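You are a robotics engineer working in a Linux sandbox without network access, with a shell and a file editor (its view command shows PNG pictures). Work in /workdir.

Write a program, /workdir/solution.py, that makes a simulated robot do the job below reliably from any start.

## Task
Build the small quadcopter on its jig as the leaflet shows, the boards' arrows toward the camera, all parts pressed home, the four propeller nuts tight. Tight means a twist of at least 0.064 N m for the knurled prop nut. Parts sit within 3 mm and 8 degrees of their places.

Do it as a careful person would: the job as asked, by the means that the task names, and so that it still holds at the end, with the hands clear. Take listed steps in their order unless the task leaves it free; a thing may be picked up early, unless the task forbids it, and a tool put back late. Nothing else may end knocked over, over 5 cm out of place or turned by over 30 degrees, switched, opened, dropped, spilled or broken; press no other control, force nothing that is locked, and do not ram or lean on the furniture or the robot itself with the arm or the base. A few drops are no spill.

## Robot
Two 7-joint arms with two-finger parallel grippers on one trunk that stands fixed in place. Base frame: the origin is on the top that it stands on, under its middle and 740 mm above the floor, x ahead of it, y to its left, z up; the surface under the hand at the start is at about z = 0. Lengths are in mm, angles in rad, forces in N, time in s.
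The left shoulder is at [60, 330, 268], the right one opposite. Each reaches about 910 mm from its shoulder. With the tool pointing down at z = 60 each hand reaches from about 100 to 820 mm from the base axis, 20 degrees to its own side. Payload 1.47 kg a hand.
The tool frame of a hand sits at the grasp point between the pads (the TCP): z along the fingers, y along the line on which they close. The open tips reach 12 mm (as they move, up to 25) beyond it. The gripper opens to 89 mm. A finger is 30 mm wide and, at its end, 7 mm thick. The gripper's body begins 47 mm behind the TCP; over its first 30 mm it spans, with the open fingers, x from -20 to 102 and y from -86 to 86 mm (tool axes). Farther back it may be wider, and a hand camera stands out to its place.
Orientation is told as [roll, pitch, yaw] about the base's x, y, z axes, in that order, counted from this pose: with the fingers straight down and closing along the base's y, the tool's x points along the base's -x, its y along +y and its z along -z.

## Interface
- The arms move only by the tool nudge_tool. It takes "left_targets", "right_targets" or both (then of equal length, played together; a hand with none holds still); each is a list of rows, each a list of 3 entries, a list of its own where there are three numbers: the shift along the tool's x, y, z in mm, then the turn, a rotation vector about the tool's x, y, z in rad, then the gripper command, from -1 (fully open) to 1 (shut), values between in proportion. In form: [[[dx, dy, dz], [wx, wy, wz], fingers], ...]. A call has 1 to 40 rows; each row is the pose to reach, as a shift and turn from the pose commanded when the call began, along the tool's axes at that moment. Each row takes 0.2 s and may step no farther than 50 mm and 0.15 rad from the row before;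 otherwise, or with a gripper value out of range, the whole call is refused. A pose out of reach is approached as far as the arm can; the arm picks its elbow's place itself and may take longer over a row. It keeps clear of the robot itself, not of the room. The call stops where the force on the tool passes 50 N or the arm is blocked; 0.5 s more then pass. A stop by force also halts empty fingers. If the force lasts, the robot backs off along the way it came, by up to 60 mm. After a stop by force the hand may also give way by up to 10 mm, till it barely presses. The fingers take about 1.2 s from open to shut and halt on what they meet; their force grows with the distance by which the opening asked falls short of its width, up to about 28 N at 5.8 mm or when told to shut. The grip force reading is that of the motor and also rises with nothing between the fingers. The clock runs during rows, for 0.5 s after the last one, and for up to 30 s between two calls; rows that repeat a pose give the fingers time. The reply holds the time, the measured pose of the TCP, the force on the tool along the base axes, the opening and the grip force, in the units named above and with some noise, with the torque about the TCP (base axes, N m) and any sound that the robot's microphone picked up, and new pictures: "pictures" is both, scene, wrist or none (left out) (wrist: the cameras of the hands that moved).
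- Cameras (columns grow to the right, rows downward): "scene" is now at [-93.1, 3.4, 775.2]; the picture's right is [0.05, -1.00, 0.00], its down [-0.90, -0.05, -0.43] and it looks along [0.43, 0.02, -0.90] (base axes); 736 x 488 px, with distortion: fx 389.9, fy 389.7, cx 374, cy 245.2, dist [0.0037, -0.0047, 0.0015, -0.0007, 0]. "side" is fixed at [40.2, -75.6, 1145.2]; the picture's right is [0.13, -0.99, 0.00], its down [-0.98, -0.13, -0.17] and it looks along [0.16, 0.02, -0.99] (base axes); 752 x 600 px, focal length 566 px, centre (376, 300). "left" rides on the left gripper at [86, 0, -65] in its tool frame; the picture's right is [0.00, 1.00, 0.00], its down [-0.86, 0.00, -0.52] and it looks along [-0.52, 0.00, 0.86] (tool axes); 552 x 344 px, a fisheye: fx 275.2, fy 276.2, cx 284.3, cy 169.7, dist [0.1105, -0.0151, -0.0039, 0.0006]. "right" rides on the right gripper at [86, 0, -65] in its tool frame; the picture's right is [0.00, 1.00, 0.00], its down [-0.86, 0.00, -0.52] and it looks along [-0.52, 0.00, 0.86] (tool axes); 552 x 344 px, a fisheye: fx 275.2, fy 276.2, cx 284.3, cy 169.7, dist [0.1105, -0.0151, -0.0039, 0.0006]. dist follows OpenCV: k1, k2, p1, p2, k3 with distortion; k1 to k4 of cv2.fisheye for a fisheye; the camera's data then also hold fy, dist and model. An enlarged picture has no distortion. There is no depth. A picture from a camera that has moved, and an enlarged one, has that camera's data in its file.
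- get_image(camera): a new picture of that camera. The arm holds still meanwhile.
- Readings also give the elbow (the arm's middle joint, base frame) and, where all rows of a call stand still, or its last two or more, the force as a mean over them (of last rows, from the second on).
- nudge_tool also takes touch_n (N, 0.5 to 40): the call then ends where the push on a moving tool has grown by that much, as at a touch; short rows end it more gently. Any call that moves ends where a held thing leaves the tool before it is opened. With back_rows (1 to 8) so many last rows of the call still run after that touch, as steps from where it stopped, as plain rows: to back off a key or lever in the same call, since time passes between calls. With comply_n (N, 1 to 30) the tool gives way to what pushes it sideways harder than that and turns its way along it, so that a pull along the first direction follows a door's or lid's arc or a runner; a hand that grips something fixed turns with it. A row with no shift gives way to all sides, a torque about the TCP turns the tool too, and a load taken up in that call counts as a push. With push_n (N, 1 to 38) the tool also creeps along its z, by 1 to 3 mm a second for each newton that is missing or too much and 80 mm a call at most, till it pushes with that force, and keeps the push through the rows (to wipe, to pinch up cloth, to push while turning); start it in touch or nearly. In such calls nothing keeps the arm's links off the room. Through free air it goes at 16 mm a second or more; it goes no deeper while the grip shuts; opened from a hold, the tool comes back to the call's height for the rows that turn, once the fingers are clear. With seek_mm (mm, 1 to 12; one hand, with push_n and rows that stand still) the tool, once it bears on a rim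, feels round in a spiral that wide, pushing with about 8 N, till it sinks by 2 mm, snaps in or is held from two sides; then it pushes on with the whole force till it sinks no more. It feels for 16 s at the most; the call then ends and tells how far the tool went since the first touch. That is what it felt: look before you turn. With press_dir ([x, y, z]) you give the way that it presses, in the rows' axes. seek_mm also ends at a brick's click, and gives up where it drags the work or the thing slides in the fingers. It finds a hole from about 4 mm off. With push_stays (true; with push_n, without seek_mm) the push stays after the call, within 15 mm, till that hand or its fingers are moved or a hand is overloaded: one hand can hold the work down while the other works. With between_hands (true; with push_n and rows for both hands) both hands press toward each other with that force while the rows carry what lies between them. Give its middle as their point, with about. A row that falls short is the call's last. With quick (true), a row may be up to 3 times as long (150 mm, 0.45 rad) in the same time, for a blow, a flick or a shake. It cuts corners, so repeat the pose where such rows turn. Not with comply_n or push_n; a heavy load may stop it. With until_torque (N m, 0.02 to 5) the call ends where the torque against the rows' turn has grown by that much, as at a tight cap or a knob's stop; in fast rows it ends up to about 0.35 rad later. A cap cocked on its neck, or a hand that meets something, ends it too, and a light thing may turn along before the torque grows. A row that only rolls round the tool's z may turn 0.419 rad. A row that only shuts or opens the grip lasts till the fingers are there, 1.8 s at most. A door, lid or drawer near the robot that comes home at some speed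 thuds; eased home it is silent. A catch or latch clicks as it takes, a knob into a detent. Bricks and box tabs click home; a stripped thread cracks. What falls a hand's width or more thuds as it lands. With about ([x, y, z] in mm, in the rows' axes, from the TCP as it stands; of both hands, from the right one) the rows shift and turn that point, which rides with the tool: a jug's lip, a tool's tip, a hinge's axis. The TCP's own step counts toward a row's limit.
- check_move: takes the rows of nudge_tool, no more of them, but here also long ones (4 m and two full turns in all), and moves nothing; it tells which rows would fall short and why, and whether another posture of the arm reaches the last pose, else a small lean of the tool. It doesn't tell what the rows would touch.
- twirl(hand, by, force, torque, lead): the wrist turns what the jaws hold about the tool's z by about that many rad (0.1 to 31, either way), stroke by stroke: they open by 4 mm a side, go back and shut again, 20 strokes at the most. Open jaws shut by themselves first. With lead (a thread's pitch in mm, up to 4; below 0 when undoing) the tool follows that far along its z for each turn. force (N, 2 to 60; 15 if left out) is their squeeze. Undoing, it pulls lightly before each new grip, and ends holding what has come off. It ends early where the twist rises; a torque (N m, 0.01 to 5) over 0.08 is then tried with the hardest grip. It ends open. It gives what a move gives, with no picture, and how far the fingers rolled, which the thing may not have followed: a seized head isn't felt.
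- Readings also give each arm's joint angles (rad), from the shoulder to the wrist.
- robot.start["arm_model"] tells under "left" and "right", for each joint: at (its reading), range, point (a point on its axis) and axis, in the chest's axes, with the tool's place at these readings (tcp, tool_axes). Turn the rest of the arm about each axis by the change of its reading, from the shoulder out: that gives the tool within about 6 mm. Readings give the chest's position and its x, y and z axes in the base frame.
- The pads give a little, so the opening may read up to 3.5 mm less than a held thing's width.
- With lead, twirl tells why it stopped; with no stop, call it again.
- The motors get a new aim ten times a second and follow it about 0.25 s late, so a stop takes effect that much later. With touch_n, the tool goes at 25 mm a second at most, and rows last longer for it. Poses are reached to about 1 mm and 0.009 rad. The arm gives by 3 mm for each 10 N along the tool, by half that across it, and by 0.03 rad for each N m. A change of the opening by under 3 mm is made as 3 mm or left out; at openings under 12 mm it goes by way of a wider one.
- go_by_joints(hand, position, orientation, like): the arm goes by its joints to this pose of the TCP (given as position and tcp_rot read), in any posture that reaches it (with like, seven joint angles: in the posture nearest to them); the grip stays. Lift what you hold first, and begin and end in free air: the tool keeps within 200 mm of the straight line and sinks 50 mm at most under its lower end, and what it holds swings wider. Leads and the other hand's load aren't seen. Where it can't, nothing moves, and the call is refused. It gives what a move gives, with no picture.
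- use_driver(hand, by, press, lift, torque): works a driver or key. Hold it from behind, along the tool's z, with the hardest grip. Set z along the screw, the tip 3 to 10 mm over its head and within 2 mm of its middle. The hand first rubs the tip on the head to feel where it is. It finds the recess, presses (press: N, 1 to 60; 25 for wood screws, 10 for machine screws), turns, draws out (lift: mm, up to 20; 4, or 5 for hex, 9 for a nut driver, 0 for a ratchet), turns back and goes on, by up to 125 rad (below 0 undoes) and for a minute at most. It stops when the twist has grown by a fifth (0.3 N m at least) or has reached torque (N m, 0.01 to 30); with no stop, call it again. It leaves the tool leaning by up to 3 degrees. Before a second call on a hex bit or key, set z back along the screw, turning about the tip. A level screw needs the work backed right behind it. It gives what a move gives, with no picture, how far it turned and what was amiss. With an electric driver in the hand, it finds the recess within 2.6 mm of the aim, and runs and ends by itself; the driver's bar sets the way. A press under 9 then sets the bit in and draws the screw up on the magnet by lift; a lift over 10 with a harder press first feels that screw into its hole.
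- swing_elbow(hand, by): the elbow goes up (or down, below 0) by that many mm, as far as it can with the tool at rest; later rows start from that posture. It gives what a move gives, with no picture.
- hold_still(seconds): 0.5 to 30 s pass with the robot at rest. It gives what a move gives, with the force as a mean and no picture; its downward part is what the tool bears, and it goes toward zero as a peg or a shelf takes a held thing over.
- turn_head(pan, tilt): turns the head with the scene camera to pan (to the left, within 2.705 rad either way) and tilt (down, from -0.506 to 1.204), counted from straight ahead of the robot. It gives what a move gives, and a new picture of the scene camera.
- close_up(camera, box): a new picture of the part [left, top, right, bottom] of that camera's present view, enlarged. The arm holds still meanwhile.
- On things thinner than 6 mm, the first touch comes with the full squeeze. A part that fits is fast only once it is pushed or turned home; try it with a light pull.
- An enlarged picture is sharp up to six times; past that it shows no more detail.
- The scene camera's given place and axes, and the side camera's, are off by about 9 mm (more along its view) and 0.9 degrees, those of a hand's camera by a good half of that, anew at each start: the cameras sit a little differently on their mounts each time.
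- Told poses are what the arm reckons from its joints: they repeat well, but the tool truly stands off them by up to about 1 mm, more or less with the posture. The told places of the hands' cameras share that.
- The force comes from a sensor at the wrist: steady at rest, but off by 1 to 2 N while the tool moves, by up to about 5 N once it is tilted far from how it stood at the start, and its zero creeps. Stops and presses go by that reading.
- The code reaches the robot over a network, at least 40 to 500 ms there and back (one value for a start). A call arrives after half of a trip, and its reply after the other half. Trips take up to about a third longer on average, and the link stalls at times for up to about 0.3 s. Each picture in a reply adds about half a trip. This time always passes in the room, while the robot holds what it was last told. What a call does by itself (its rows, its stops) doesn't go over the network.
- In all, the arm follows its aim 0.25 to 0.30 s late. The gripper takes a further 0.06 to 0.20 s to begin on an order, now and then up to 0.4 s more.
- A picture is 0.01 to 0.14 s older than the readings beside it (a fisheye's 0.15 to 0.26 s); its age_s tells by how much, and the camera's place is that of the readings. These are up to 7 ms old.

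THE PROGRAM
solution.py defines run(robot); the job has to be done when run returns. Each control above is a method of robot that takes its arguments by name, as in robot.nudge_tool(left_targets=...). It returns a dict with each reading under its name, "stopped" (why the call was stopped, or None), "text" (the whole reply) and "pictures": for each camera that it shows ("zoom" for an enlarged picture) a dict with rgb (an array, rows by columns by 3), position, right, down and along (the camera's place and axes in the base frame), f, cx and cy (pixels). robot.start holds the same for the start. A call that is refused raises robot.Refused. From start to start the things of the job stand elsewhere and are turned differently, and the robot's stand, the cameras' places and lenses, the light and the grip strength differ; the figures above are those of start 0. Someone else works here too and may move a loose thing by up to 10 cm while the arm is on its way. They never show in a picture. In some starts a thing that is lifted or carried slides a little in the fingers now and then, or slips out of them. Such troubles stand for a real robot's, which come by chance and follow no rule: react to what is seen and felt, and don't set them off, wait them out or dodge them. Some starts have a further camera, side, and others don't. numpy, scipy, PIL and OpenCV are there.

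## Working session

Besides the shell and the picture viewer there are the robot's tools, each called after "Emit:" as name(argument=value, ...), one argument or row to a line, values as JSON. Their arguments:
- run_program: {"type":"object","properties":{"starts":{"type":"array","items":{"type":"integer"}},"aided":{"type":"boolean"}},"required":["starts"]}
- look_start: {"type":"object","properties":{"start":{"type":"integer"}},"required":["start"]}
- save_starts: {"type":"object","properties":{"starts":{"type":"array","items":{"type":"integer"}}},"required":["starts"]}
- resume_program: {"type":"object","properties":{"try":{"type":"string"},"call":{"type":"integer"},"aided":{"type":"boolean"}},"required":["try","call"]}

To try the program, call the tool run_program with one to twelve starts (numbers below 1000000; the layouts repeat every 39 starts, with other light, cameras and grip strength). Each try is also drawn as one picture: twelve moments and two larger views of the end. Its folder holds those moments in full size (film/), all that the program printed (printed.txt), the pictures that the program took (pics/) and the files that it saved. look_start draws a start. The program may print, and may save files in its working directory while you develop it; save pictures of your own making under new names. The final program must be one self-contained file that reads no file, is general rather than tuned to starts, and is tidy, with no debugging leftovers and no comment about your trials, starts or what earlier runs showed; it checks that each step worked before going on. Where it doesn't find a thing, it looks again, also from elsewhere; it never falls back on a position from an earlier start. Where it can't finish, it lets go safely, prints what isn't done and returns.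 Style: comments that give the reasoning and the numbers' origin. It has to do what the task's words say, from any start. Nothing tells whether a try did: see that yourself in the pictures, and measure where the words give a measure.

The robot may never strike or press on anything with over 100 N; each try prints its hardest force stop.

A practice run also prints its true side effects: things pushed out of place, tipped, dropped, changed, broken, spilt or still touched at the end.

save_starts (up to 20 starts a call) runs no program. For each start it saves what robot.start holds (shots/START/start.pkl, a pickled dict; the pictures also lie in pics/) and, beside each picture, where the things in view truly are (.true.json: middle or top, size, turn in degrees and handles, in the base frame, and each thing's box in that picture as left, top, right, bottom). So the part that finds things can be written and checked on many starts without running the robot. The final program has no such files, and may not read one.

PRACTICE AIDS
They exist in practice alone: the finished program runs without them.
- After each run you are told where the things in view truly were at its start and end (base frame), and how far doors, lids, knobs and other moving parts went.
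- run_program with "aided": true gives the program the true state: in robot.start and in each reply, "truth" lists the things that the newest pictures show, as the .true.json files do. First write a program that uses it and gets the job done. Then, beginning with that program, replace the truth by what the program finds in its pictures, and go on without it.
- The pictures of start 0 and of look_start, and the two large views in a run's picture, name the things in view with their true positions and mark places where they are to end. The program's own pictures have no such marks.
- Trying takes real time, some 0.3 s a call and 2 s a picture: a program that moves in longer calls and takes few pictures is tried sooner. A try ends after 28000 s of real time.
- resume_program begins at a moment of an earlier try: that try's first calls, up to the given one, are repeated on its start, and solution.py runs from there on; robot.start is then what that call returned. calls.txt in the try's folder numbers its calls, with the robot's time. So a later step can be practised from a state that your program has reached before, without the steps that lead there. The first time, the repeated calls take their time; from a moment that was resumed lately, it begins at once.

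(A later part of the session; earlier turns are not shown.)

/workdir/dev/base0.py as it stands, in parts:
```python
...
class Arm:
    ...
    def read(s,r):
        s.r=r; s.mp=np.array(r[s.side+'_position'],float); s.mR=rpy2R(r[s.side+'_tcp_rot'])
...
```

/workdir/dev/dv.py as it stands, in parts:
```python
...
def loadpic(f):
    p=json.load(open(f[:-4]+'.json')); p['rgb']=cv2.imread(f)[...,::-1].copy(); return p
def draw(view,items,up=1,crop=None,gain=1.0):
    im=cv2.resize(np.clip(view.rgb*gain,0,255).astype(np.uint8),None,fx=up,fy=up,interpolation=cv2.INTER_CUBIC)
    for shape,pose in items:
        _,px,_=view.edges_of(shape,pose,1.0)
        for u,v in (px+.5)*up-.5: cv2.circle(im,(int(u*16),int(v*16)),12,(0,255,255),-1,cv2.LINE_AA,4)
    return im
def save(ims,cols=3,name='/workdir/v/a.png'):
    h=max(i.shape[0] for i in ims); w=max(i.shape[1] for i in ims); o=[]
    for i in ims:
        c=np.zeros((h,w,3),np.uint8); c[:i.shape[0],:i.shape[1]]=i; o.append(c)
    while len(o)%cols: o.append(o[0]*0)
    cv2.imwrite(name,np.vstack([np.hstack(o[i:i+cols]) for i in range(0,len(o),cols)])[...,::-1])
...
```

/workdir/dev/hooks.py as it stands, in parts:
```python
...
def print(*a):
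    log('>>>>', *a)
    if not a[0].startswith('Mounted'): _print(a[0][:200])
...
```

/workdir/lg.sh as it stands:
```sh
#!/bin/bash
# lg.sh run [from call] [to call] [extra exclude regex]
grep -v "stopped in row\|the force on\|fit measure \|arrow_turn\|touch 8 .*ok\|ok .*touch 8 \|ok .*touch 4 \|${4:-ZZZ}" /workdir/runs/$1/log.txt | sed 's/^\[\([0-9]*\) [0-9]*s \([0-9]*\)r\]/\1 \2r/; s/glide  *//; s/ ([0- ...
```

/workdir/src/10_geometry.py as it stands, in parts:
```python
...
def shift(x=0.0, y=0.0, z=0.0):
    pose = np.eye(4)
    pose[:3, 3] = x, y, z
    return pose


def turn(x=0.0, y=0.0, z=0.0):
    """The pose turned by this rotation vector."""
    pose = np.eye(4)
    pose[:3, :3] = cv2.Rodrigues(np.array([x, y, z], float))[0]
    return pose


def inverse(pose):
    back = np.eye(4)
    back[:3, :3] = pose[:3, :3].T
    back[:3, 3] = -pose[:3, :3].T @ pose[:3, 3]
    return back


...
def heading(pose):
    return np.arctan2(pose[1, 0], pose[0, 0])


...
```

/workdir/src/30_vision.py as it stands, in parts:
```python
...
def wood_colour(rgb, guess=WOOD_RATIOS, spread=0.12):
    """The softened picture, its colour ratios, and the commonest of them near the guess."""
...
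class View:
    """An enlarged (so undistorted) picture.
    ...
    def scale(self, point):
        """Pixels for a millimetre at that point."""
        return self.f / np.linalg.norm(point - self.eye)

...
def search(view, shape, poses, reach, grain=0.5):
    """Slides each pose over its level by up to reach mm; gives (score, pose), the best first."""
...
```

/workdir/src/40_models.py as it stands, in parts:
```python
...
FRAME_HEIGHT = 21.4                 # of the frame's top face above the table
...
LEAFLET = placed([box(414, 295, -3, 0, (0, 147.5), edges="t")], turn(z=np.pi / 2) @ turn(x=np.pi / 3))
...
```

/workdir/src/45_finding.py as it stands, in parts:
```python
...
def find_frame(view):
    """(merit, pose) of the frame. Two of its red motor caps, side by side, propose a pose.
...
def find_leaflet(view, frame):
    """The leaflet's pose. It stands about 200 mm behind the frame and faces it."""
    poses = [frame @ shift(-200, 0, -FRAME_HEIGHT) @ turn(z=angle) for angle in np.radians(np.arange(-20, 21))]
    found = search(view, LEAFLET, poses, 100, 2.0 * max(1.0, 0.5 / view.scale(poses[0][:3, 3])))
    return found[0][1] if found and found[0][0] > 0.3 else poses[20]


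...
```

Emit:
run_program(
  starts=[90,92],
)

```text
start 90: the program ran to its end; ended at 422 s after 263 calls; force stops 0; side effects: none; picture: runs/019_start90/film.png
truly, at the start (base frame, mm): speed control board middle [-6.0, -211.0, 5.0], turned 66.0 degrees; flight control board middle [23.0, -415.0, 5.0], turned 11.0 degrees; video board middle [137.0, -86.0, 5.0], turned 0.0 degrees; orange propeller middle [353.0, -242.0, 20.0], turned -16.0 degrees; teal propeller middle [324.0, -337.0, 20.0], turned -16.0 degrees; orange propeller middle [310.0, -385.0, 20.0], turned -16.0 degrees; teal propeller middle [339.0, -289.0, 20.0], turned -16.0 degrees; camera middle [277.0, -194.0, 11.0], turned -105.0 degrees; receiver middle [121.0, -188.0, 6.0], turned 28.0 degrees; battery deck middle [505.0, 184.0, 7.0], turned -16.0 degrees; small battery middle [428.0, -128.0, 12.0], turned 167.0 degrees; antenna middle [198.0, -187.0, 7.0], turned -33.0 degrees; propeller guard middle [216.0, 137.0, 15.0], turned -97.0 degrees; knurled prop nut middle [145.0, -399.0, 7.0], turned -23.0 degrees; propeller guard middle [257.0, 261.0, 15.0], turned -87.0 degrees; knurled prop nut middle [156.0, -348.0, 7.0], turned 39.0 degrees
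truly, at the end (base frame, mm): speed control board middle [295.0, -37.0, 29.0], turned -102.0 degrees; flight control board middle [23.0, -415.0, 5.0], turned 11.0 degrees; video board middle [137.0, -86.0, 5.0], turned 0.0 degrees; orange propeller middle [353.0, -242.0, 20.0], turned -16.0 degrees; teal propeller middle [324.0, -337.0, 20.0], turned -16.0 degrees; orange propeller middle [310.0, -385.0, 20.0], turned -16.0 degrees; teal propeller middle [339.0, -289.0, 20.0], turned -16.0 degrees; camera middle [277.0, -194.0, 11.0], turned -105.0 degrees; receiver middle [121.0, -188.0, 6.0], turned 28.0 degrees; battery deck middle [505.0, 184.0, 7.0], turned -16.0 degrees; small battery middle [428.0, -128.0, 12.0], turned 167.0 degrees; antenna middle [198.0, -187.0, 7.0], turned -33.0 degrees; propeller guard middle [216.0, 137.0, 15.0], turned -97.0 degrees; knurled prop nut middle [145.0, -399.0, 7.0], turned -23.0 degrees; propeller guard middle [257.0, 261.0, 15.0], turned -87.0 degrees; knurled prop nut middle [156.0, -348.0, 7.0], turned 39.0 degrees
Trying another view: the left hand did not get through.
Trying another view: the left hand did not get through.
A patch of the table stays unseen: no hand camera gets there.
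Trying anew: the right arm cannot get down to the flight control board.
Trying anew: the flight control board cannot be gripped.
Trying anew: the right arm cannot get down to the flight control board.
Trying anew: the flight control board cannot be gripped.
Trying anew: the right arm cannot get down to the flight control board.
Trying anew: the flight control board cannot be gripped.
Trying anew: the right arm cannot get down to the flight control board.
Trying anew: the flight control board cannot be gripped.
Trying anew: the right arm cannot get down to the flight control board.
Trying anew: the flight control board cannot be gripped.
Trying anew: the right arm cannot get down to the flight control board.
Trying anew: the flight control board cannot be gripped.
Trying anew: the right arm cannot get down to the flight control board.
Trying anew: the flight control board cannot be gripped.
Trying anew: the right arm cannot get down to the flight control board.
Trying anew: the flight control board cannot be gripped.
Trying anew: the right arm cannot get down to the flight control board.
Trying anew: the flight control board cannot be gripped.
Trying anew: the right arm cannot get down to the flight control board.
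Trying anew: the flight control board cannot be gripped.
STOPPING at 1: the flight control board cannot be brought to its seat

start 92: the program ran to its end; ended at 1743 s after 869 calls; force stops 0; side effects: none; picture: runs/019_start92/film.png
truly, at the start (base frame, mm): speed control board middle [270.0, 8.0, 5.0], turned -115.0 degrees; flight control board middle [87.0, -30.0, 5.0], turned -116.0 degrees; video board middle [304.0, -64.0, 5.0], turned 138.0 degrees; orange propeller middle [465.0, 73.0, 20.0], turned -13.0 degrees; teal propeller middle [443.0, -24.0, 20.0], turned -13.0 degrees; orange propeller middle [432.0, -73.0, 20.0], turned -13.0 degrees; teal propeller middle [454.0, 25.0, 20.0], turned -13.0 degrees; camera middle [111.0, 71.0, 11.0], turned -90.0 degrees; receiver middle [191.0, 52.0, 6.0], turned -25.0 degrees; battery deck middle [597.0, 482.0, 7.0], turned -13.0 degrees; small battery middle [528.0, 172.0, 12.0], turned 167.0 degrees; antenna middle [509.0, -21.0, 7.0], turned 29.0 degrees; propeller guard middle [280.0, 496.0, 15.0], turned -8.0 degrees; knurled prop nut middle [203.0, 255.0, 7.0], turned 72.0 degrees; propeller guard middle [371.0, 627.0, 15.0], turned 135.0 degrees; knurled prop nut middle [235.0, 167.0, 7.0], turned 37.0 degrees
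truly, at the end (base frame, mm): speed control board middle [395.0, 263.0, 29.0], turned -103.0 degrees; flight control board middle [395.0, 263.0, 38.0], turned -103.0 degrees; video board middle [395.0, 263.0, 47.0], turned -103.0 degrees; orange propeller middle [438.0, 186.0, 42.0], turned 77.0 degrees; teal propeller middle [468.0, 314.0, 42.0], turned -105.0 degrees; orange propeller middle [351.0, 341.0, 42.0], turned -101.0 degrees; teal propeller middle [322.0, 212.0, 42.0], turned -105.0 degrees; camera middle [326.0, 279.0, 32.0], turned -103.0 degrees; receiver middle [453.0, 250.0, 30.0], turned 77.0 degrees; battery deck middle [395.0, 263.0, 65.0], turned 77.0 degrees; small battery middle [395.0, 263.0, 74.0], turned -103.0 degrees; antenna middle [480.0, 244.0, 54.0], turned 63.0 degrees; propeller guard middle [468.0, 314.0, 36.0], turned -10.0 degrees; knurled prop nut middle [438.0, 186.0, 53.0], turned 41.0 degrees; propeller guard middle [438.0, 186.0, 36.0], turned 169.0 degrees; knurled prop nut middle [351.0, 341.0, 53.0], turned 55.0 degrees
A patch of the table stays unseen: no hand camera gets there.
A patch of the table stays unseen: no hand camera gets there.
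Trying anew: the camera has moved.
Looking on: the camera is not where it was seen.
The orange propeller did not go down; leading it on anew.
The battery did not go down; leading it on anew.
```

View /workdir/runs/019_start92/film.png

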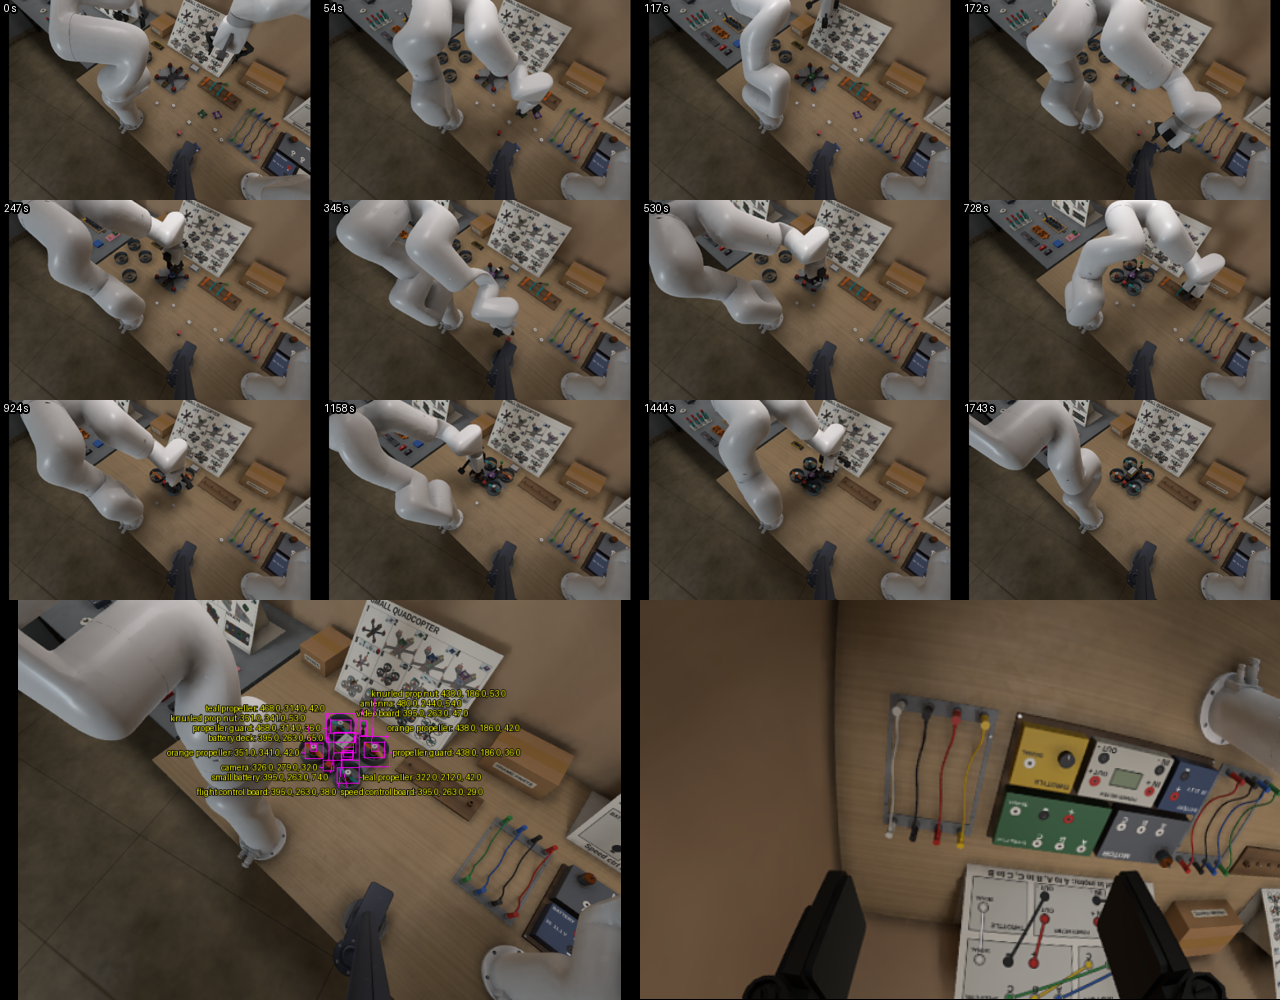

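```bash
cd /workdir; W=170 ./lg.sh 019_start92 0 330 "is_allowed\|fit align\|fit pick 0.9\|pick width\|fit measure_grip 0.[6-9]"
```

```text
21 59r hand_eye (array([ 3.13, 1.27, -7.45, -0.02, 0.12, -0.02]), array([392.54, 264.17, 21.4 ]), np.float64(167.13))
21 59r fit survey 0.67 [11.6 -3.62 -6.58 0.21 -0.01 -0.87] 
21 73r take_in_scene ante[509,-22,7]60 ante[403,-244,7]32 batt[528,173,12]83 came[108,72,10]55 deck[598,484,7]84 guar[459,495,15]82 guar[513,621,15]82 nut[182,-126,7]92 n
21 73r ==== step 0 speed control board at x 0, y 0 of the frame
23 94r look_round left [267. 9. 4.] vide[303,-62,4]76 spee[269,9,4]75 nut[217,-81,7]77 rece[189,53,6]62
24 97r next_move left spee[269,9,4]75 cost 6.8 w 38 margin 5.0 lean 0.00->0.00 goal [392.54 264.17 23.8 ] seat
39 138r stop touch 14 off [ 0.29 0.14 11.89] F [0.0, 0.0, 0.8] w 38.0 sq 27.5
42 143r fit height_on_seat 0.91 [ 0.21 0.29 0.5 0.02 0.21 -0.36] colour 0.73
42 143r ==== step 1 flight control board at x 0, y 0 of the frame
53 172r take_in_scene ante[507,-22,7]59 ante[403,-244,7]33 batt[528,173,12]83 came[107,73,10]58 deck[598,484,7]86 guar[514,621,15]85 guar[459,495,15]84 nut[182,-126,7]92 
55 187r look_round left [360. 532. 0.] guar[457,493,15]80 guar[370,625,15]55
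57 197r look_round left [591. 105. 0.] oran[463,73,20]79 batt[527,173,12]91 rece[582,65,9]51 rece[562,56,6]35 rece[565,88,6]33
59 205r look_round left [150. 464. 0.] 
61 211r look_round left [467. 216. 0.] batt[525,172,12]77
63 217r look_round left [634. 316. 0.] rece[640,281,9]50 rece[638,416,6]38 rece[632,391,6]37 rece[626,244,9]32 rece[625,360,6]31
65 223r look_round left [247. 457. 0.] guar[277,496,15]69
67 227r look_round left [226. 596. 0.] guar[278,496,15]79
69 232r look_round left [411. 362. 0.] 
71 237r look_round left [370. 162. 0.] oran[463,73,20]79 nut[233,168,7]82
73 243r look_round left [424. 666. 0.] guar[511,619,15]75 guar[370,626,15]65
73 243r >>>> A patch of the table stays unseen: no hand camera gets there.
75 249r look_round left [622. 196. 0.] rece[640,281,9]50 batt[525,173,12]83 rece[592,206,6]54 rece[588,177,9]52 rece[633,268,6]47 rece[564,88,6]42 rece[568,108,6]41 rece[
77 253r look_round left [612. 149. 0.] rece[640,281,9]50 batt[526,172,12]84 rece[592,210,6]54 rece[565,90,6]45 rece[569,108,6]42 rece[630,268,6]42 rece[590,191,9]40 rece[
79 261r look_round left [591. 43. 0.] ante[506,-21,7]57 rece[611,148,9]38 oran[463,75,20]51 rece[550,21,9]51 rece[566,95,6]47 rece[588,174,9]43 rece[560,62,6]39 rece[584,
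81 265r look_round left [629. 232. 0.] rece[640,281,9]50 rece[611,148,9]38 batt[527,174,12]82 rece[624,209,9]56 rece[621,335,6]46 rece[592,211,6]41 rece[586,181,6]41 rece
83 274r look_round left [290. 730. 0.] guar[370,625,15]59
86 280r look_round left [ 77. 406. 0.] 
86 280r >>>> A patch of the table stays unseen: no hand camera gets there.
89 290r look_round left [ 77. -11. 0.] rece[187,53,6]75 flig[86,-28,4]72 came[110,72,10]78
92 294r look_round left [ 86. -28. 4.] nut[215,-81,7]88 rece[187,53,6]75 nut[184,-125,7]83 flig[86,-27,5]76 came[110,73,10]88
97 300r next_move left flig[86,-28,5]76 cost 17.9 w 38 margin 5.0 lean 0.50->0.50 goal [303.77 77.74 0. ] TABLE
112 332r stop touch 2.5 off [ 0.25 -0.01 2.6 ] F [1.3, 0.1, 0.6] w 38.0 sq 27.4
118 342r look_round left [304. 78. 4.] flig[303,78,5]78 nut[234,169,7]79 rece[188,53,6]59
119 345r next_move left flig[303,78,5]78 cost 6.4 w 38 margin 5.0 lean 0.00->0.00 goal [392.54 264.17 32.8 ] seat
134 379r stop touch 14 off [ 0.51 -0.37 11.22] F [-0.2, 0.1, 0.8] w 38.0 sq 27.8
137 386r fit height_on_seat 0.93 [ 1.09 -0.25 -0.07 -0.01 0.34 -0.13] colour 0.89
137 386r ==== step 2 video board at x 0, y 0 of the frame
140 393r look_round left [301. -64. 4.] nut[215,-81,7]88 oran[428,-73,20]66 vide[304,-62,4]80 nut[183,-124,7]78
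141 395r next_move left vide[303,-62,4]80 cost 7.3 w 38 margin 5.0 lean 0.00->0.00 goal [392.54 264.17 41.8 ] seat
156 436r stop touch 14 off [ 0.71 -0.25 12.26] F [0.3, -0.3, 0.7] w 38.0 sq 28.1
159 441r fit height_on_seat 0.87 [ 1.18 -0.06 1.44 -0.02 0.58 -0.36] colour 1.00
159 441r ==== step 3 receiver at x -60, y 0 of the frame
162 448r look_round left [188. 53. 6.] nut[215,-81,7]88 came[110,73,10]88 nut[234,169,7]79 rece[188,53,6]70
163 449r led_turn 0.01
166 455r led_turn 0.65
170 457r next_move left rece[190,53,6]70 cost 12.8 w 18 margin 5.0 lean 0.74->0.62 goal [528.83 398.99 1.25] TABLE
175 463r fit pick 1.00 [ 0.7 0.21 0.45 -0.07 0.04 -0.05] colour 0.87
186 488r stop touch 2.5 off [-0.18 -0.08 1.46] F [0.9, 0.2, 0.2] w 18.1 sq 27.5
192 499r look_round left [529. 399. 9.] deck[598,484,7]86 guar[455,495,15]83 rece[529,400,9]70 rece[622,326,6]37
193 502r led_turn 0.2
193 502r next_move left rece[529,400,9]70 cost 4.9 w 18 margin 5.0 lean 0.00->0.00 goal [451.03 250.79 21.4 ] seat
208 534r stop touch 14 off [-0.61 -0.07 12.62] F [-0.6, 0.4, 1.3] w 18.1 sq 28.0
211 538r fit height_on_seat 0.99 [ 0.39 0.41 0.33 -0.11 0.25 -0.09] colour 0.43
217 548r nudge_tool ['heard: snap']
219 552r ==== step 4 camera at x 66, y 0 of the frame
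223 558r look_round left [110. 73. 10.] came[109,72,10]84
233 563r next_move left came[110,73,11]84 cost 7.0 w 19 margin 5.0 lean 0.00->0.00 goal [328.21 278.89 21.4 ] seat
238 569r fit pick 0.32 [-3.65 -4.41 -0.01 -0. 0. -0.09] colour 0.00
238 569r >>>> Trying anew: the camera has moved.
242 574r look_round left [110. 73. 11.] came[100,10,10]86
242 574r >>>> Looking on: the camera is not where it was seen.
245 578r look_round left [100. 10. 10.] came[100,11,10]93
250 583r next_move left came[100,11,11]93 cost 14.4 w 19 margin 5.0 lean 0.20->0.20 goal [277.81 108.48 0. ] TABLE
255 588r fit pick 1.00 [ 1.27 -0.22 0.3 0.02 0.07 0.26] colour 1.00
265 609r stop touch 2.5 off [0.16 0.18 2.27] F [0.7, -0.1, 0.3] w 18.9 sq 27.4
271 616r look_round left [273. 108. 10.] came[273,109,10]93 nut[233,169,7]82
272 618r next_move left came[273,109,11]93 cost 3.1 w 19 margin 5.0 lean 0.00->0.00 goal [328.21 278.89 21.4 ] seat
277 623r fit pick 1.00 [0.15 0.1 0.34 0. 0.1 0.02] colour 1.00
287 646r stop touch 14 off [ 0.07 0.34 13.02] F [0.3, 0.1, 1.8] w 18.9 sq 28.4
290 650r fit height_on_seat 0.97 [ 0.44 0.13 0.25 0.07 0.53 -0.2 ] colour 1.00
295 659r nudge_tool ['heard: snap']
297 663r ==== step 5 antenna at x -88, y 0 of the frame
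300 670r look_round left [506. -21. 7.] teal[450,25,20]70 rece[566,95,6]47 rece[590,55,9]31 oran[431,-71,20]88 oran[466,75,20]83 teal[442,-22,20]81 ante[509,-21,7]60 rece
303 680r next_move left ante[508,-20,7]60 cost 3.8 w 16.6 margin 5.0 lean 0.07->0.07 goal [247.08 82.56 4.6 ] TABLE
308 692r fit pick 0.88 [-0.26 0.14 -0.25 0.17 0.05 -0.03] colour 0.65
318 716r stop touch 2.5 off [0.35 0.14 2.61] F [0.4, 0.1, 0.7] w 16.4 sq 28.0
324 723r look_round left [280. 83. 7.] ante[280,82,7]64 nut[234,168,7]78
329 733r next_move left ante[280,83,8]64 cost 2.0 w 16.6 margin 5.0 lean 0.82->0.68 goal [478.33 244.55 21.4 ] seat
```

```bash
cd /workdir; W=190 ./lg.sh 019_start92 330 900 "is_allowed\|fit align 0.[6-9]\|fit pick 0.[89]\|fit pick 1\|pick width\|fit measure_grip 0.[6-9]\|look_round\|roll True" | head -150
```

```text
344 766r stop touch 8 off [0.47 0.81 8.83] F [0.0, 1.9, 3.2] w 16.4 sq 27.8
347 771r fit height_on_seat 0.85 [ 0.35 0.55 0.41 -1. 0.38 -0. ] colour 1.00
355 786r nudge_tool ['heard: snap']
357 791r ==== step 6 guard at x 60, y 66 of the frame
360 798r next_move left guar[511,620,15]62 cost 3.5 w 28.6 margin 5.0 lean 0.00->0.00 goal [319.34 213.21 21.4 ] seat
375 825r stop touch 4 off [ 0.5 -0.12 6.32] F [0.7, 0.3, 0.3] w 29.6 sq 27.3
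378 828r fit height_on_seat 0.76 [ 0. -0.01 0.36 0.08 0.18 -0.25] colour 0.91
384 839r nudge_tool ['heard: snap']
387 844r ==== step 7 guard at x 60, y -66 of the frame
391 850r next_move left guar[457,494,16]67 cost 3.3 w 28.6 margin 5.0 lean 0.00->0.00 goal [348.77 341.89 21.4 ] seat
404 869r fit align 0.44 [-0.37 -0.23 -0.24 -0.02 0.06 0.03] 
406 875r stop touch 4 off [ 0.61 -0.18 6.76] F [0.4, -0.2, -0.1] w 29.6 sq 27.9
409 878r fit height_on_seat 0.77 [ 0.32 0.12 0.4 0.17 -0.02 -0.11] colour 0.33
415 891r nudge_tool ['heard: snap']
418 897r ==== step 8 guard at x -60, y -66 of the frame
422 904r next_move left guar[278,496,16]65 cost 5.0 w 28.6 margin 5.0 lean 0.00->0.00 goal [465.75 315.13 21.4 ] seat
437 928r stop touch 4 off [ 0.07 -0.2 18.06] F [0.9, 0.1, -0.5] w 28.3 sq 27.7
439 931r fit height_on_seat 0.78 [0.59 0.6 0.05 0.41 0. 2.11] colour 0.52
445 943r nudge_tool ['heard: snap']
448 948r ==== step 9 guard at x -60, y 66 of the frame
452 955r next_move left guar[369,626,16]63 cost 6.0 w 28.6 margin 5.0 lean 0.00->0.00 goal [436.31 186.45 21.4 ] seat
467 980r stop touch 4 off [ 0.51 -0.1 18.37] F [0.6, 0.1, -0.5] w 29.2 sq 28.4
469 983r fit height_on_seat 0.78 [ 0.16 0.16 -0.04 0.15 0.33 1.12] colour 1.00
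475 994r nudge_tool ['heard: snap']
478 998r ==== step 10 teal propeller at x 60, y 66 of the frame
482 1003r next_move left teal[452,26,20]85 cost 7.6 w 13.7 margin 5.0 lean 0.00->0.00 goal [319.34 213.21 37.4 ] seat
497 1034r stop touch 14 off [ 0.47 -0.57 11.51] F [0.6, 0.3, 0.4] w 13.7 sq 28.2
500 1038r fit height_on_seat 0.86 [ 0.47 -0.53 0.42 0.07 0.09 0. ] colour 0.87
500 1038r ==== step 11 orange propeller at x 60, y -66 of the frame
504 1044r next_move left oran[430,-71,20]76 cost 8.0 w 13.7 margin 5.0 lean 0.00->0.00 goal [348.77 341.89 37.4 ] seat
517 1067r fit align 0.38 [-0.14 0.16 0.22 -0.01 0.28 -0.17] 
519 1072r stop touch 14 off [ 0.16 -0.63 28.23] F [0.2, 0.0, 0.2] w 13.7 sq 27.6
519 1072r >>>> The orange propeller did not go down; leading it on anew.
523 1084r stop touch 14 off [ 0.41 -0.43 11.04] F [0.8, 0.1, 0.2] w 13.7 sq 28.4
526 1087r fit height_on_seat 0.92 [-0.34 -0.21 0.18 -0.04 -0.07 0. ] colour 0.87
526 1087r ==== step 12 teal propeller at x -60, y -66 of the frame
530 1093r next_move left teal[441,-23,20]79 cost 7.7 w 13.7 margin 5.0 lean 0.00->0.00 goal [465.75 315.13 37.4 ] seat
545 1125r stop touch 14 off [ 0.46 -0.07 11.7 ] F [0.0, 0.3, 0.6] w 13.7 sq 27.9
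548 1129r fit height_on_seat 0.95 [ 0.25 -0.26 -0.24 0.07 0.07 -0. ] colour 0.98
548 1129r ==== step 13 orange propeller at x -60, y 66 of the frame
552 1135r next_move left oran[463,75,20]79 cost 7.9 w 13.7 margin 5.0 lean 0.00->0.00 goal [436.31 186.45 37.4 ] seat
567 1162r stop touch 14 off [ 0.52 -0.28 11.82] F [0.5, 0.3, 0.3] w 13.7 sq 27.7
570 1165r fit height_on_seat 0.88 [ 0.22 -0.49 -0.01 0.12 -0.1 0. ] colour 0.87
570 1165r ==== step 14 nut at x 60, y 66 of the frame
574 1171r next_move left nut[217,-80,7]84 cost 2.5 w 16.3 margin 5.0 lean 0.00->0.00 goal [319.34 213.21 46.4 ] seat
579 1175r fit pick 0.78 [ 0.33 0. 0.05 0.01 0.01 -0. ] colour 1.00
589 1191r stop touch 10 off [-0.04 0.04 13.16] F [0.7, 0.3, 0.7] w 16.8 sq 28.3
592 1196r fit height_on_seat 0.90 [ 0.21 0.53 0.19 -0.01 -0.13 -0. ] colour 1.00
594 1200r roll False -4.26 q [-0.9 -1.5 1.35 2.75 1.34 1.59 3.06] at [319.3 213.3 78.3] F [ 0.9 0.5 -0.3] tw 0.01 w 23.9
595 1201r roll False -4.44 q [-0.9 -1.5 1.34 2.75 1.34 1.59 3.06] at [319.4 213.3 78.8] F [ 0.7 0.4 -0.3] tw 0.01 w 23.9
597 1286r twirl ['fingers rolled: 21.118', 'strokes: 7']
597 1286r twirl False at [321.2 212.3 76.8]
599 1373r twirl ['fingers rolled: 16.127', 'strokes: 8', 'stopped: the twist at the wrist rose to the torque asked for']
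599 1373r twirl True at [320.5 213. 76.9]
602 1379r twist 0.1 w 16.8
605 1384r fit height_on_seat 0.86 [ 0.31 -0.23 -0.17 0.05 0.67 -0. ] colour 1.00
605 1384r ==== step 15 nut at x 60, y -66 of the frame
609 1389r next_move left nut[234,168,7]86 cost 3.2 w 16.3 margin 5.0 lean 0.00->0.00 goal [348.77 341.89 46.4 ] seat
614 1394r fit pick 0.78 [ 0.18 0.38 0.08 -0. 0.01 -0. ] colour 1.00
624 1415r stop touch 10 off [-0.26 0.04 13.69] F [0.0, 0.8, 0.3] w 16.8 sq 28.4
627 1418r fit height_on_seat 0.86 [ 0.09 -0.29 0.75 -0.08 0.26 -0. ] colour 1.00
630 1424r roll False 5.51 q [-0.16 -0.33 0.14 2.87 0.08 0.61 -0.56] at [348.7 341.9 77.5] F [0.3 0.1 0.1] tw 0.02 w 16.4
633 1515r twirl ['fingers rolled: 19.548', 'strokes: 7']
633 1515r twirl False at [348.6 341.4 75.5]
635 1607r twirl ['fingers rolled: 15.708', 'strokes: 6']
635 1607r twirl False at [349.2 341.7 74.5]
637 1636r twirl ['fingers rolled: 2.321', 'strokes: 3', 'stopped: the twist at the wrist rose to the torque asked for']
637 1636r twirl True at [348.9 341.4 78.6]
640 1642r twist 0.11 w 16.8
643 1645r fit height_on_seat 0.88 [ 0.06 -0.16 0.88 -0.18 -0.37 0. ] colour 1.00
643 1645r ==== step 16 nut at x -60, y -66 of the frame
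647 1652r next_move left nut[185,-125,7]94 cost 4.0 w 16.3 margin 5.0 lean 0.00->0.00 goal [465.75 315.13 46.4 ] seat
652 1657r fit pick 0.79 [ 1.09 0.49 0.1 -0.01 0.02 -0. ] colour 1.00
662 1681r stop touch 10 off [ 0.36 0.06 13.19] F [0.7, 0.6, 0.2] w 16.4 sq 28.3
665 1685r fit height_on_seat 0.90 [ 0.33 -0.77 0.34 -0.02 0.17 -0. ] colour 1.00
668 1705r roll False 5.51 q [-1.34 1.82 1.82 2.34 -1.58 1.92 -3.06] at [466.3 315. 78.6] F [ 2.8 -0.9 0. ] tw -0.03 w 16.0
669 1707r roll False 1.69 q [-1.35 1.82 1.82 2.34 -1.58 1.92 -3.06] at [465.7 315.9 78.5] F [ 0.5 0.4 -0.2] tw -0.01 w 24.4
671 1803r twirl ['fingers rolled: 18.5', 'strokes: 7']
671 1803r twirl False at [466.9 315.6 75. ]
673 1888r twirl ['fingers rolled: 14.643', 'strokes: 7', 'stopped: the twist at the wrist rose to the torque asked for']
673 1888r twirl True at [466.8 314.5 76.5]
676 1893r twist 0.09 w 16.8
679 1897r fit height_on_seat 0.88 [ 0.32 -0.55 0.91 0.33 0.42 -0. ] colour 0.65
679 1897r ==== step 17 nut at x -60, y 66 of the frame
726 1965r next_move left nut[203,257,7]81 cost 10.1 w 16.3 margin 5.0 lean 0.20->0.20 goal [296.82 103.66 0. ] TABLE
731 1971r fit pick 0.76 [-0.79 -0.33 0.05 0. -0. -0. ] colour 1.00
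741 1988r stop touch 2.5 off [-0.71 0.15 1.64] F [1.1, 0.3, 0.7] w 16.8 sq 27.7
748 1997r next_move left nut[296,104,7]86 cost 2.5 w 16.3 margin 5.0 lean 0.00->0.00 goal [436.31 186.45 46.4 ] seat
753 2001r fit pick 0.78 [ 0.81 0.03 0.06 -0. 0.01 -0. ] colour 1.00
761 2019r fit align 0.31 [ 0.13 0.24 -0.49 -0.06 -0.05 -0.16] 
763 2028r stop touch 10 off [ 0.76 0.34 14.25] F [1.4, 0.5, 0.7] w 16.4 sq 27.6
766 2035r fit height_on_seat 0.85 [ 1.37 0.17 0.79 0.1 -0.08 -0. ] colour 0.98
769 2048r roll False 5.51 q [-0.98 0.22 1.33 2.47 -0.35 0.65 -0.72] at [437.2 186.8 75.9] F [ 2.1 -0.1 0.3] tw -0.03 w 16.4
772 2146r twirl ['fingers rolled: 18.85', 'strokes: 7']
772 2146r twirl False at [437.6 186. 75.4]
774 2227r twirl ['fingers rolled: 15.359', 'strokes: 6']
774 2227r twirl False at [437.9 186.1 74.7]
776 2262r twirl ['fingers rolled: 1.431', 'strokes: 3', 'stopped: the twist at the wrist rose to the torque asked for']
776 2262r twirl True at [438.2 186. 77.4]
779 2269r twist 0.08 w 16.0
782 2273r fit height_on_seat 0.85 [ 0.36 -0.29 1.16 -0.13 0.07 -0. ] colour 1.00
782 2273r ==== step 18 deck at x 0, y 0 of the frame
786 2280r next_move left deck[596,483,6]85 cost 6.1 w 66 margin 5.0 lean 0.00->0.00 goal [287.19 56.64 0. ] TABLE
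801 2308r stop touch 2.5 off [0.39 0.17 1.94] F [0.8, 0.6, 0.2] w 65.5 sq 27.4
808 2317r next_move left deck[287,56,7]90 cost 2.2 w 36 margin 5.0 lean 0.01->0.00 goal [392.54 264.17 57.6 ] seat
823 2345r stop touch 14 off [ 0.1 0.06 12.33] F [0.2, 1.1, 0.8] w 35.9 sq 28.1
826 2349r fit height_on_seat 0.88 [-0.14 -0.62 -0.26 0.19 0.4 -0.24] colour 1.00
832 2359r nudge_tool ['heard: snap']
834 2365r ==== step 19 battery at x 0, y 0 of the frame
838 2373r next_move left batt[526,173,12]86 cost 4.9 w 30 margin 5.0 lean 0.01->0.00 goal [392.54 264.17 61.1 ] seat
853 2406r stop touch 14 off [ 0.62 -0.44 14.91] F [0.9, 0.7, 0.8] w 30.0 sq 27.9
853 2406r >>>> The battery did not go down; leading it on anew.
857 2422r stop touch 14 off [ 0.71 -0.62 14.6 ] F [1.0, 0.5, 0.6] w 30.0 sq 28.0
860 2425r fit height_on_seat 1.00 [ 0.59 -0.07 1.39 -0.03 0.12 -0.27] colour 0.52
866 2436r nudge_tool ['heard: snap']
869 2445r ==== end
```

```bash
cd /workdir; export OMP_NUM_THREADS=1 OPENBLAS_NUM_THREADS=1; cat > dev/t_leaf.py <<'E'
exec(open('/workdir/dev/dv.py').read())
ims=[]
for f in sorted(glob.glob('/workdir/runs/01[3-9]*/pics/00[1-9]_scene.png')+glob.glob('/workdir/runs/02*/pics/00[1-9]_scene.png')):
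    pic=loadpic(f); wood=wood_colour(pic['rgb'])[2]; v=View(pic,wood=wood)
    doubled = dict(pic, rgb=cv2.resize(pic["rgb"], None, fx=2, fy=2, interpolation=cv2.INTER_CUBIC), **{key: 2 * pic[key] for key in ("f", "cx", "cy")})
    fr=find_frame(View(doubled,wood=wood))[1]
    L=find_leaflet(v,fr); rel=inverse(fr)@L
    poses = [fr @ shift(-200, 0, -FRAME_HEIGHT) @ turn(z=angle) for angle in np.radians(np.arange(-20, 21))]
    found = search(v, LEAFLET, poses, 100, 2.0 * max(1.0, 0.5 / v.scale(poses[0][:3, 3])))
    print(f.split('/')[3],rel[:2,3].round(),round(heading(rel)*57.3,1),round(found[0][0],2))
    if 'start92' in f or 'start53' in f: ims.append(draw(v,[(LEAFLET,L)],1,gain=1.5))
save(ims,2)
E
python dev/t_leaf.py
```

```text
013_start0 [-199.   -2.] 1.0 0.97
013_start12 [-197.    0.] 0.0 0.92
014_start39 [-200.   -0.] 1.0 0.88
014_start40 [-224.   -3.] 6.0 0.6
014_start41 [-213.   -9.] 0.0 0.73
014_start42 [-227.  -11.] 1.0 0.55
014_start43 [-221.    8.] 1.0 0.62
014_start44 [-227.  -20.] -3.0 0.55
014_start45 [-206.   -0.] 1.0 0.77
014_start46 [-203.   -2.] 1.0 0.83
016_start51 [-197.   -2.] 1.0 0.75
016_start53 [-198.   -2.] 0.0 0.97
019_start90 [-218.   10.] 1.0 0.59
019_start92 [-223.   -7.] 3.0 0.56
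```

View /workdir/v/a.png

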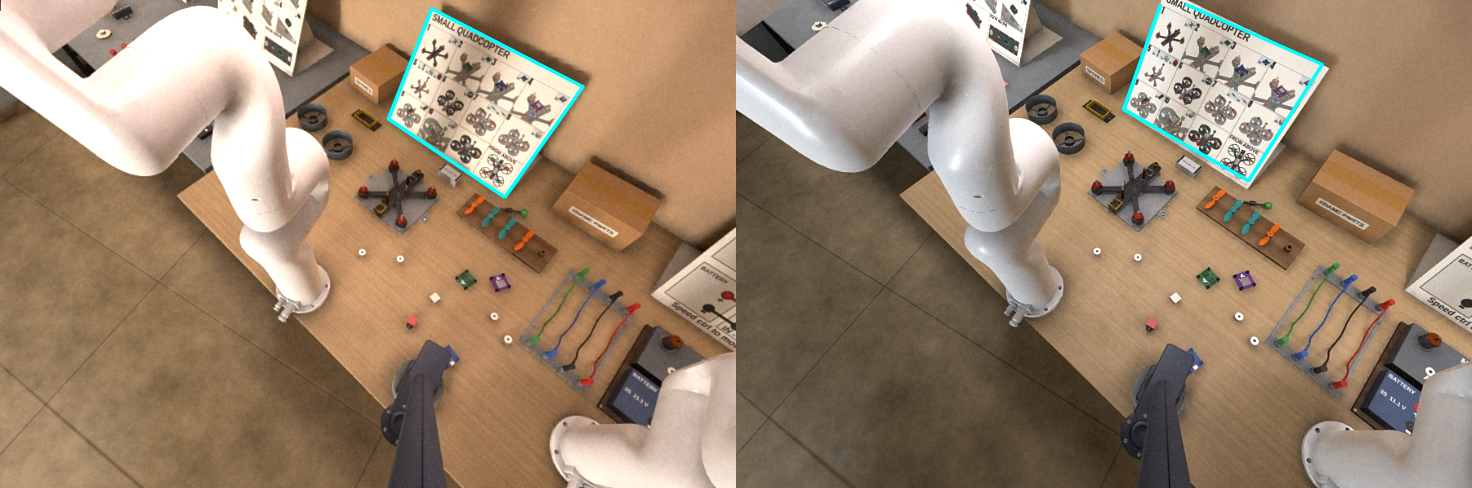

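```bash
cd /workdir; grep -n "roll\|twist\|stopped" runs/019_start92/log.txt | sed -n '1,200p' | grep -v "stopped in row [0-9]*: the force\|push on" | cut -c1-260 | tail -42; sed -n '590,600p;626,632p' runs/019_start92/calls.txt | cut -c1-200; W=250 ./lg.sh 019_start90 100 200 "look_round" | head -24
```

```text
153:[318 450s 716r] nudge_tool ["stopped in row 12 (left hand): the force on the tool changed by as much as was asked; the commanded pose now lies on the row's line, as far along as the tool got"]
175:[344 493s 766r] nudge_tool ["stopped in row 20 (left hand): the force on the tool changed by as much as was asked; the commanded pose now lies on the row's line, as far along as the tool got"]
189:[375 539s 825r] nudge_tool ["stopped in row 18 (left hand): the force on the tool changed by as much as was asked; the commanded pose now lies on the row's line, as far along as the tool got"]
203:[406 582s 875r] nudge_tool ["stopped in row 17 (left hand): the force on the tool changed by as much as was asked; the commanded pose now lies on the row's line, as far along as the tool got"]
217:[437 620s 928r] nudge_tool ["stopped in row 7 (left hand): the force on the tool changed by as much as was asked; the commanded pose now lies on the row's line, as far along as the tool got"]
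231:[467 659s 980r] nudge_tool ["stopped in row 7 (left hand): the force on the tool changed by as much as was asked; the commanded pose now lies on the row's line, as far along as the tool got"]
245:[497 709s 1034r] nudge_tool ["stopped in row 24 (left hand): the force on the tool changed by as much as was asked; the commanded pose now lies on the row's line, as far along as the tool got"]
258:[519 745s 1072r] nudge_tool ["stopped in row 9 (left hand): the force on the tool changed by as much as was asked; the commanded pose now lies on the row's line, as far along as the tool got"]
263:[523 754s 1084r] nudge_tool ["stopped in row 25 (left hand): the force on the tool changed by as much as was asked; the commanded pose now lies on the row's line, as far along as the tool got"]
276:[545 792s 1125r] nudge_tool ["stopped in row 25 (left hand): the force on the tool changed by as much as was asked; the commanded pose now lies on the row's line, as far along as the tool got"]
289:[567 823s 1162r] nudge_tool ["stopped in row 25 (left hand): the force on the tool changed by as much as was asked; the commanded pose now lies on the row's line, as far along as the tool got"]
302:[589 850s 1191r] nudge_tool ["stopped in row 11 (left hand): the force on the tool changed by as much as was asked; the commanded pose now lies on the row's line, as far along as the tool got"]
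305:[594 857s 1200r] roll False -4.26 q [-0.9  -1.5   1.35  2.75  1.34  1.59  3.06] at [319.3 213.3  78.3] F [ 0.9  0.5 -0.3] tw 0.01 w 23.9 (3r)
306:[595 858s 1201r] roll False -4.44 q [-0.9  -1.5   1.34  2.75  1.34  1.59  3.06] at [319.4 213.3  78.8] F [ 0.7  0.4 -0.3] tw 0.01 w 23.9 (1r)
307:[597 924s 1286r] twirl ['fingers rolled: 21.118', 'strokes: 7']
309:[599 995s 1373r] twirl ['fingers rolled: 16.127', 'strokes: 8', 'stopped: the twist at the wrist rose to the torque asked for']
311:[602 998s 1379r] glide     twist 0.1 w 16.8 (2r)
323:[624 1025s 1415r] nudge_tool ["stopped in row 11 (left hand): the force on the tool changed by as much as was asked; the commanded pose now lies on the row's line, as far along as the tool got"]
326:[630 1032s 1424r] nudge_tool ['stopped in row 3 (left hand): the torque grew by the amount asked; the commanded pose is now the measured one']
327:[630 1032s 1424r] roll False 5.51 q [-0.16 -0.33  0.14  2.87  0.08  0.61 -0.56] at [348.7 341.9  77.5] F [0.3 0.1 0.1] tw 0.02 w 16.4 (4r)
328:[633 1097s 1515r] twirl ['fingers rolled: 19.548', 'strokes: 7']
330:[635 1158s 1607r] twirl ['fingers rolled: 15.708', 'strokes: 6']
332:[637 1183s 1636r] twirl ['fingers rolled: 2.321', 'strokes: 3', 'stopped: the twist at the wrist rose to the torque asked for']
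334:[640 1186s 1642r] glide     twist 0.11 w 16.8 (2r)
346:[662 1217s 1681r] nudge_tool ["stopped in row 11 (left hand): the force on the tool changed by as much as was asked; the commanded pose now lies on the row's line, as far along as the tool got"]
349:[668 1230s 1705r] roll False 5.51 q [-1.34  1.82  1.82  2.34 -1.58  1.92 -3.06] at [466.3 315.   78.6] F [ 2.8 -0.9  0. ] tw -0.03 w 16.0 (18r)
350:[669 1231s 1707r] roll False 1.69 q [-1.35  1.82  1.82  2.34 -1.58  1.92 -3.06] at [465.7 315.9  78.5] F [ 0.5  0.4 -0.2] tw -0.01 w 24.4 (2r)
351:[671 1302s 1803r] twirl ['fingers rolled: 18.5', 'strokes: 7']
353:[673 1370s 1888r] twirl ['fingers rolled: 14.643', 'strokes: 7', 'stopped: the twist at the wrist rose to the torque asked for']
355:[676 1373s 1893r] glide     twist 0.09 w 16.8 (2r)
408:[741 1414s 1988r] nudge_tool ["stopped in row 12 (left hand): the force on the tool changed by as much as was asked; the commanded pose now lies on the row's line, as far along as the tool got"]
419:[763 1443s 2028r] nudge_tool ["stopped in row 12 (left hand): the force on the tool changed by as much as was asked; the commanded pose now lies on the row's line, as far along as the tool got"]
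422:[769 1453s 2048r] nudge_tool ['stopped in row 8 (left hand): the torque grew by the amount asked; the commanded pose is now the measured one']
423:[769 1453s 2048r] roll False 5.51 q [-0.98  0.22  1.33  2.47 -0.35  0.65 -0.72] at [437.2 186.8  75.9] F [ 2.1 -0.1  0.3] tw -0.03 w 16.4 (10r)
424:[772 1518s 2146r] twirl ['fingers rolled: 18.85', 'strokes: 7']
426:[774 1578s 2227r] twirl ['fingers rolled: 15.359', 'strokes: 6']
428:[776 1601s 2262r] twirl ['fingers rolled: 1.431', 'strokes: 3', 'stopped: the twist at the wrist rose to the torque asked for']
430:[779 1604s 2269r] glide     twist 0.08 w 16.0 (3r)
441:[801 1645s 2308r] nudge_tool ["stopped in row 12 (left hand): the force on the tool changed by as much as was asked; the commanded pose now lies on the row's line, as far along as the tool got"]
452:[823 1675s 2345r] nudge_tool ["stopped in row 15 (left hand): the force on the tool changed by as much as was asked; the commanded pose now lies on the row's line, as far along as the tool got"]
466:[853 1718s 2406r] nudge_tool ["stopped in row 15 (left hand): the force on the tool changed by as much as was asked; the commanded pose now lies on the row's line, as far along as the tool got"]
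471:[857 1727s 2422r] nudge_tool ["stopped in row 16 (left hand): the force on the tool changed by as much as was asked; the commanded pose now lies on the row's line, as far along as the tool got"]
590 851.0 s nudge_tool
591 852.3 s nudge_tool
592 852.4 s close_up
593 854.3 s nudge_tool
594 857.1 s nudge_tool
595 858.1 s nudge_tool
596 859.0 s nudge_tool
597 923.6 s twirl
598 924.5 s nudge_tool
599 994.8 s twirl
600 995.6 s nudge_tool
626 1027.0 s nudge_tool
627 1027.1 s close_up
628 1028.6 s nudge_tool
629 1030.0 s nudge_tool
630 1031.8 s nudge_tool
631 1033.2 s nudge_tool
632 1034.0 s nudge_tool
110 280r take_in_scene ante[199,-187,7]56 batt[428,-128,12]89 came[278,-195,10]76 deck[504,185,7]91 guar[385,171,15]86 guar[367,305,15]82 guar[215,137,15]81 guar[256,261,15]78 nut[157,-349,7]86 nut[159,-275,7]85 nut[195,-349,7]85 oran[353,-241,20]87 
119 315r >>>> A patch of the table stays unseen: no hand camera gets there.
130 351r hand_eye (array([ 0.8 , -0.13, -0.54, 0.16, -0.21, 0.02]), array([294.75, -36.92, 21.4 ]), np.float64(167.33))
156 395r next_move right flig[25,-414,5]72 cost 75.1 w 54.0 margin 5.0 lean 0.50->0.50 goal [142.07 76.97 0. ] TABLE
159 398r right hand would fall short: row 1 (row 1: the arm would meet the robot's body; short by 80.0 mm and 0.0 rad; another posture of the arm reaches the last pose)
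159 398r >>>> Trying anew: the right arm cannot get down to the flight control board.
163 414r >>>> Trying anew: the flight control board cannot be gripped.
170 443r next_move right flig[25,-414,5]74 cost 85.3 w 54.0 margin 5.0 lean 0.50->0.50 goal [142.07 76.97 0. ] TABLE
173 447r right hand would fall short: row 1 (row 1: the arm would meet the robot's body; short by 80.0 mm and 0.0 rad; another posture of the arm reaches the last pose)
173 447r >>>> Trying anew: the right arm cannot get down to the flight control board.
176 463r >>>> Trying anew: the flight control board cannot be gripped.
181 492r next_move right flig[25,-414,5]72 cost 86.0 w 54.0 margin 5.0 lean 0.50->0.50 goal [142.07 76.97 0. ] TABLE
184 495r right hand would fall short: row 1 (row 1: the arm would meet the robot's body; short by 79.0 mm and 0.0 rad; another posture of the arm reaches the last pose)
184 495r >>>> Trying anew: the right arm cannot get down to the flight control board.
187 510r >>>> Trying anew: the flight control board cannot be gripped.
190 532r next_move right flig[25,-414,5]73 cost 86.0 w 54.0 margin 5.0 lean 0.50->0.50 goal [142.07 76.97 0. ] TABLE
193 541r right hand would fall short: row 1 (row 1: the arm would meet the robot's body; short by 79.0 mm and 0.0 rad; another posture of the arm reaches the last pose)
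193 541r >>>> Trying anew: the right arm cannot get down to the flight control board.
196 556r >>>> Trying anew: the flight control board cannot be gripped.
```

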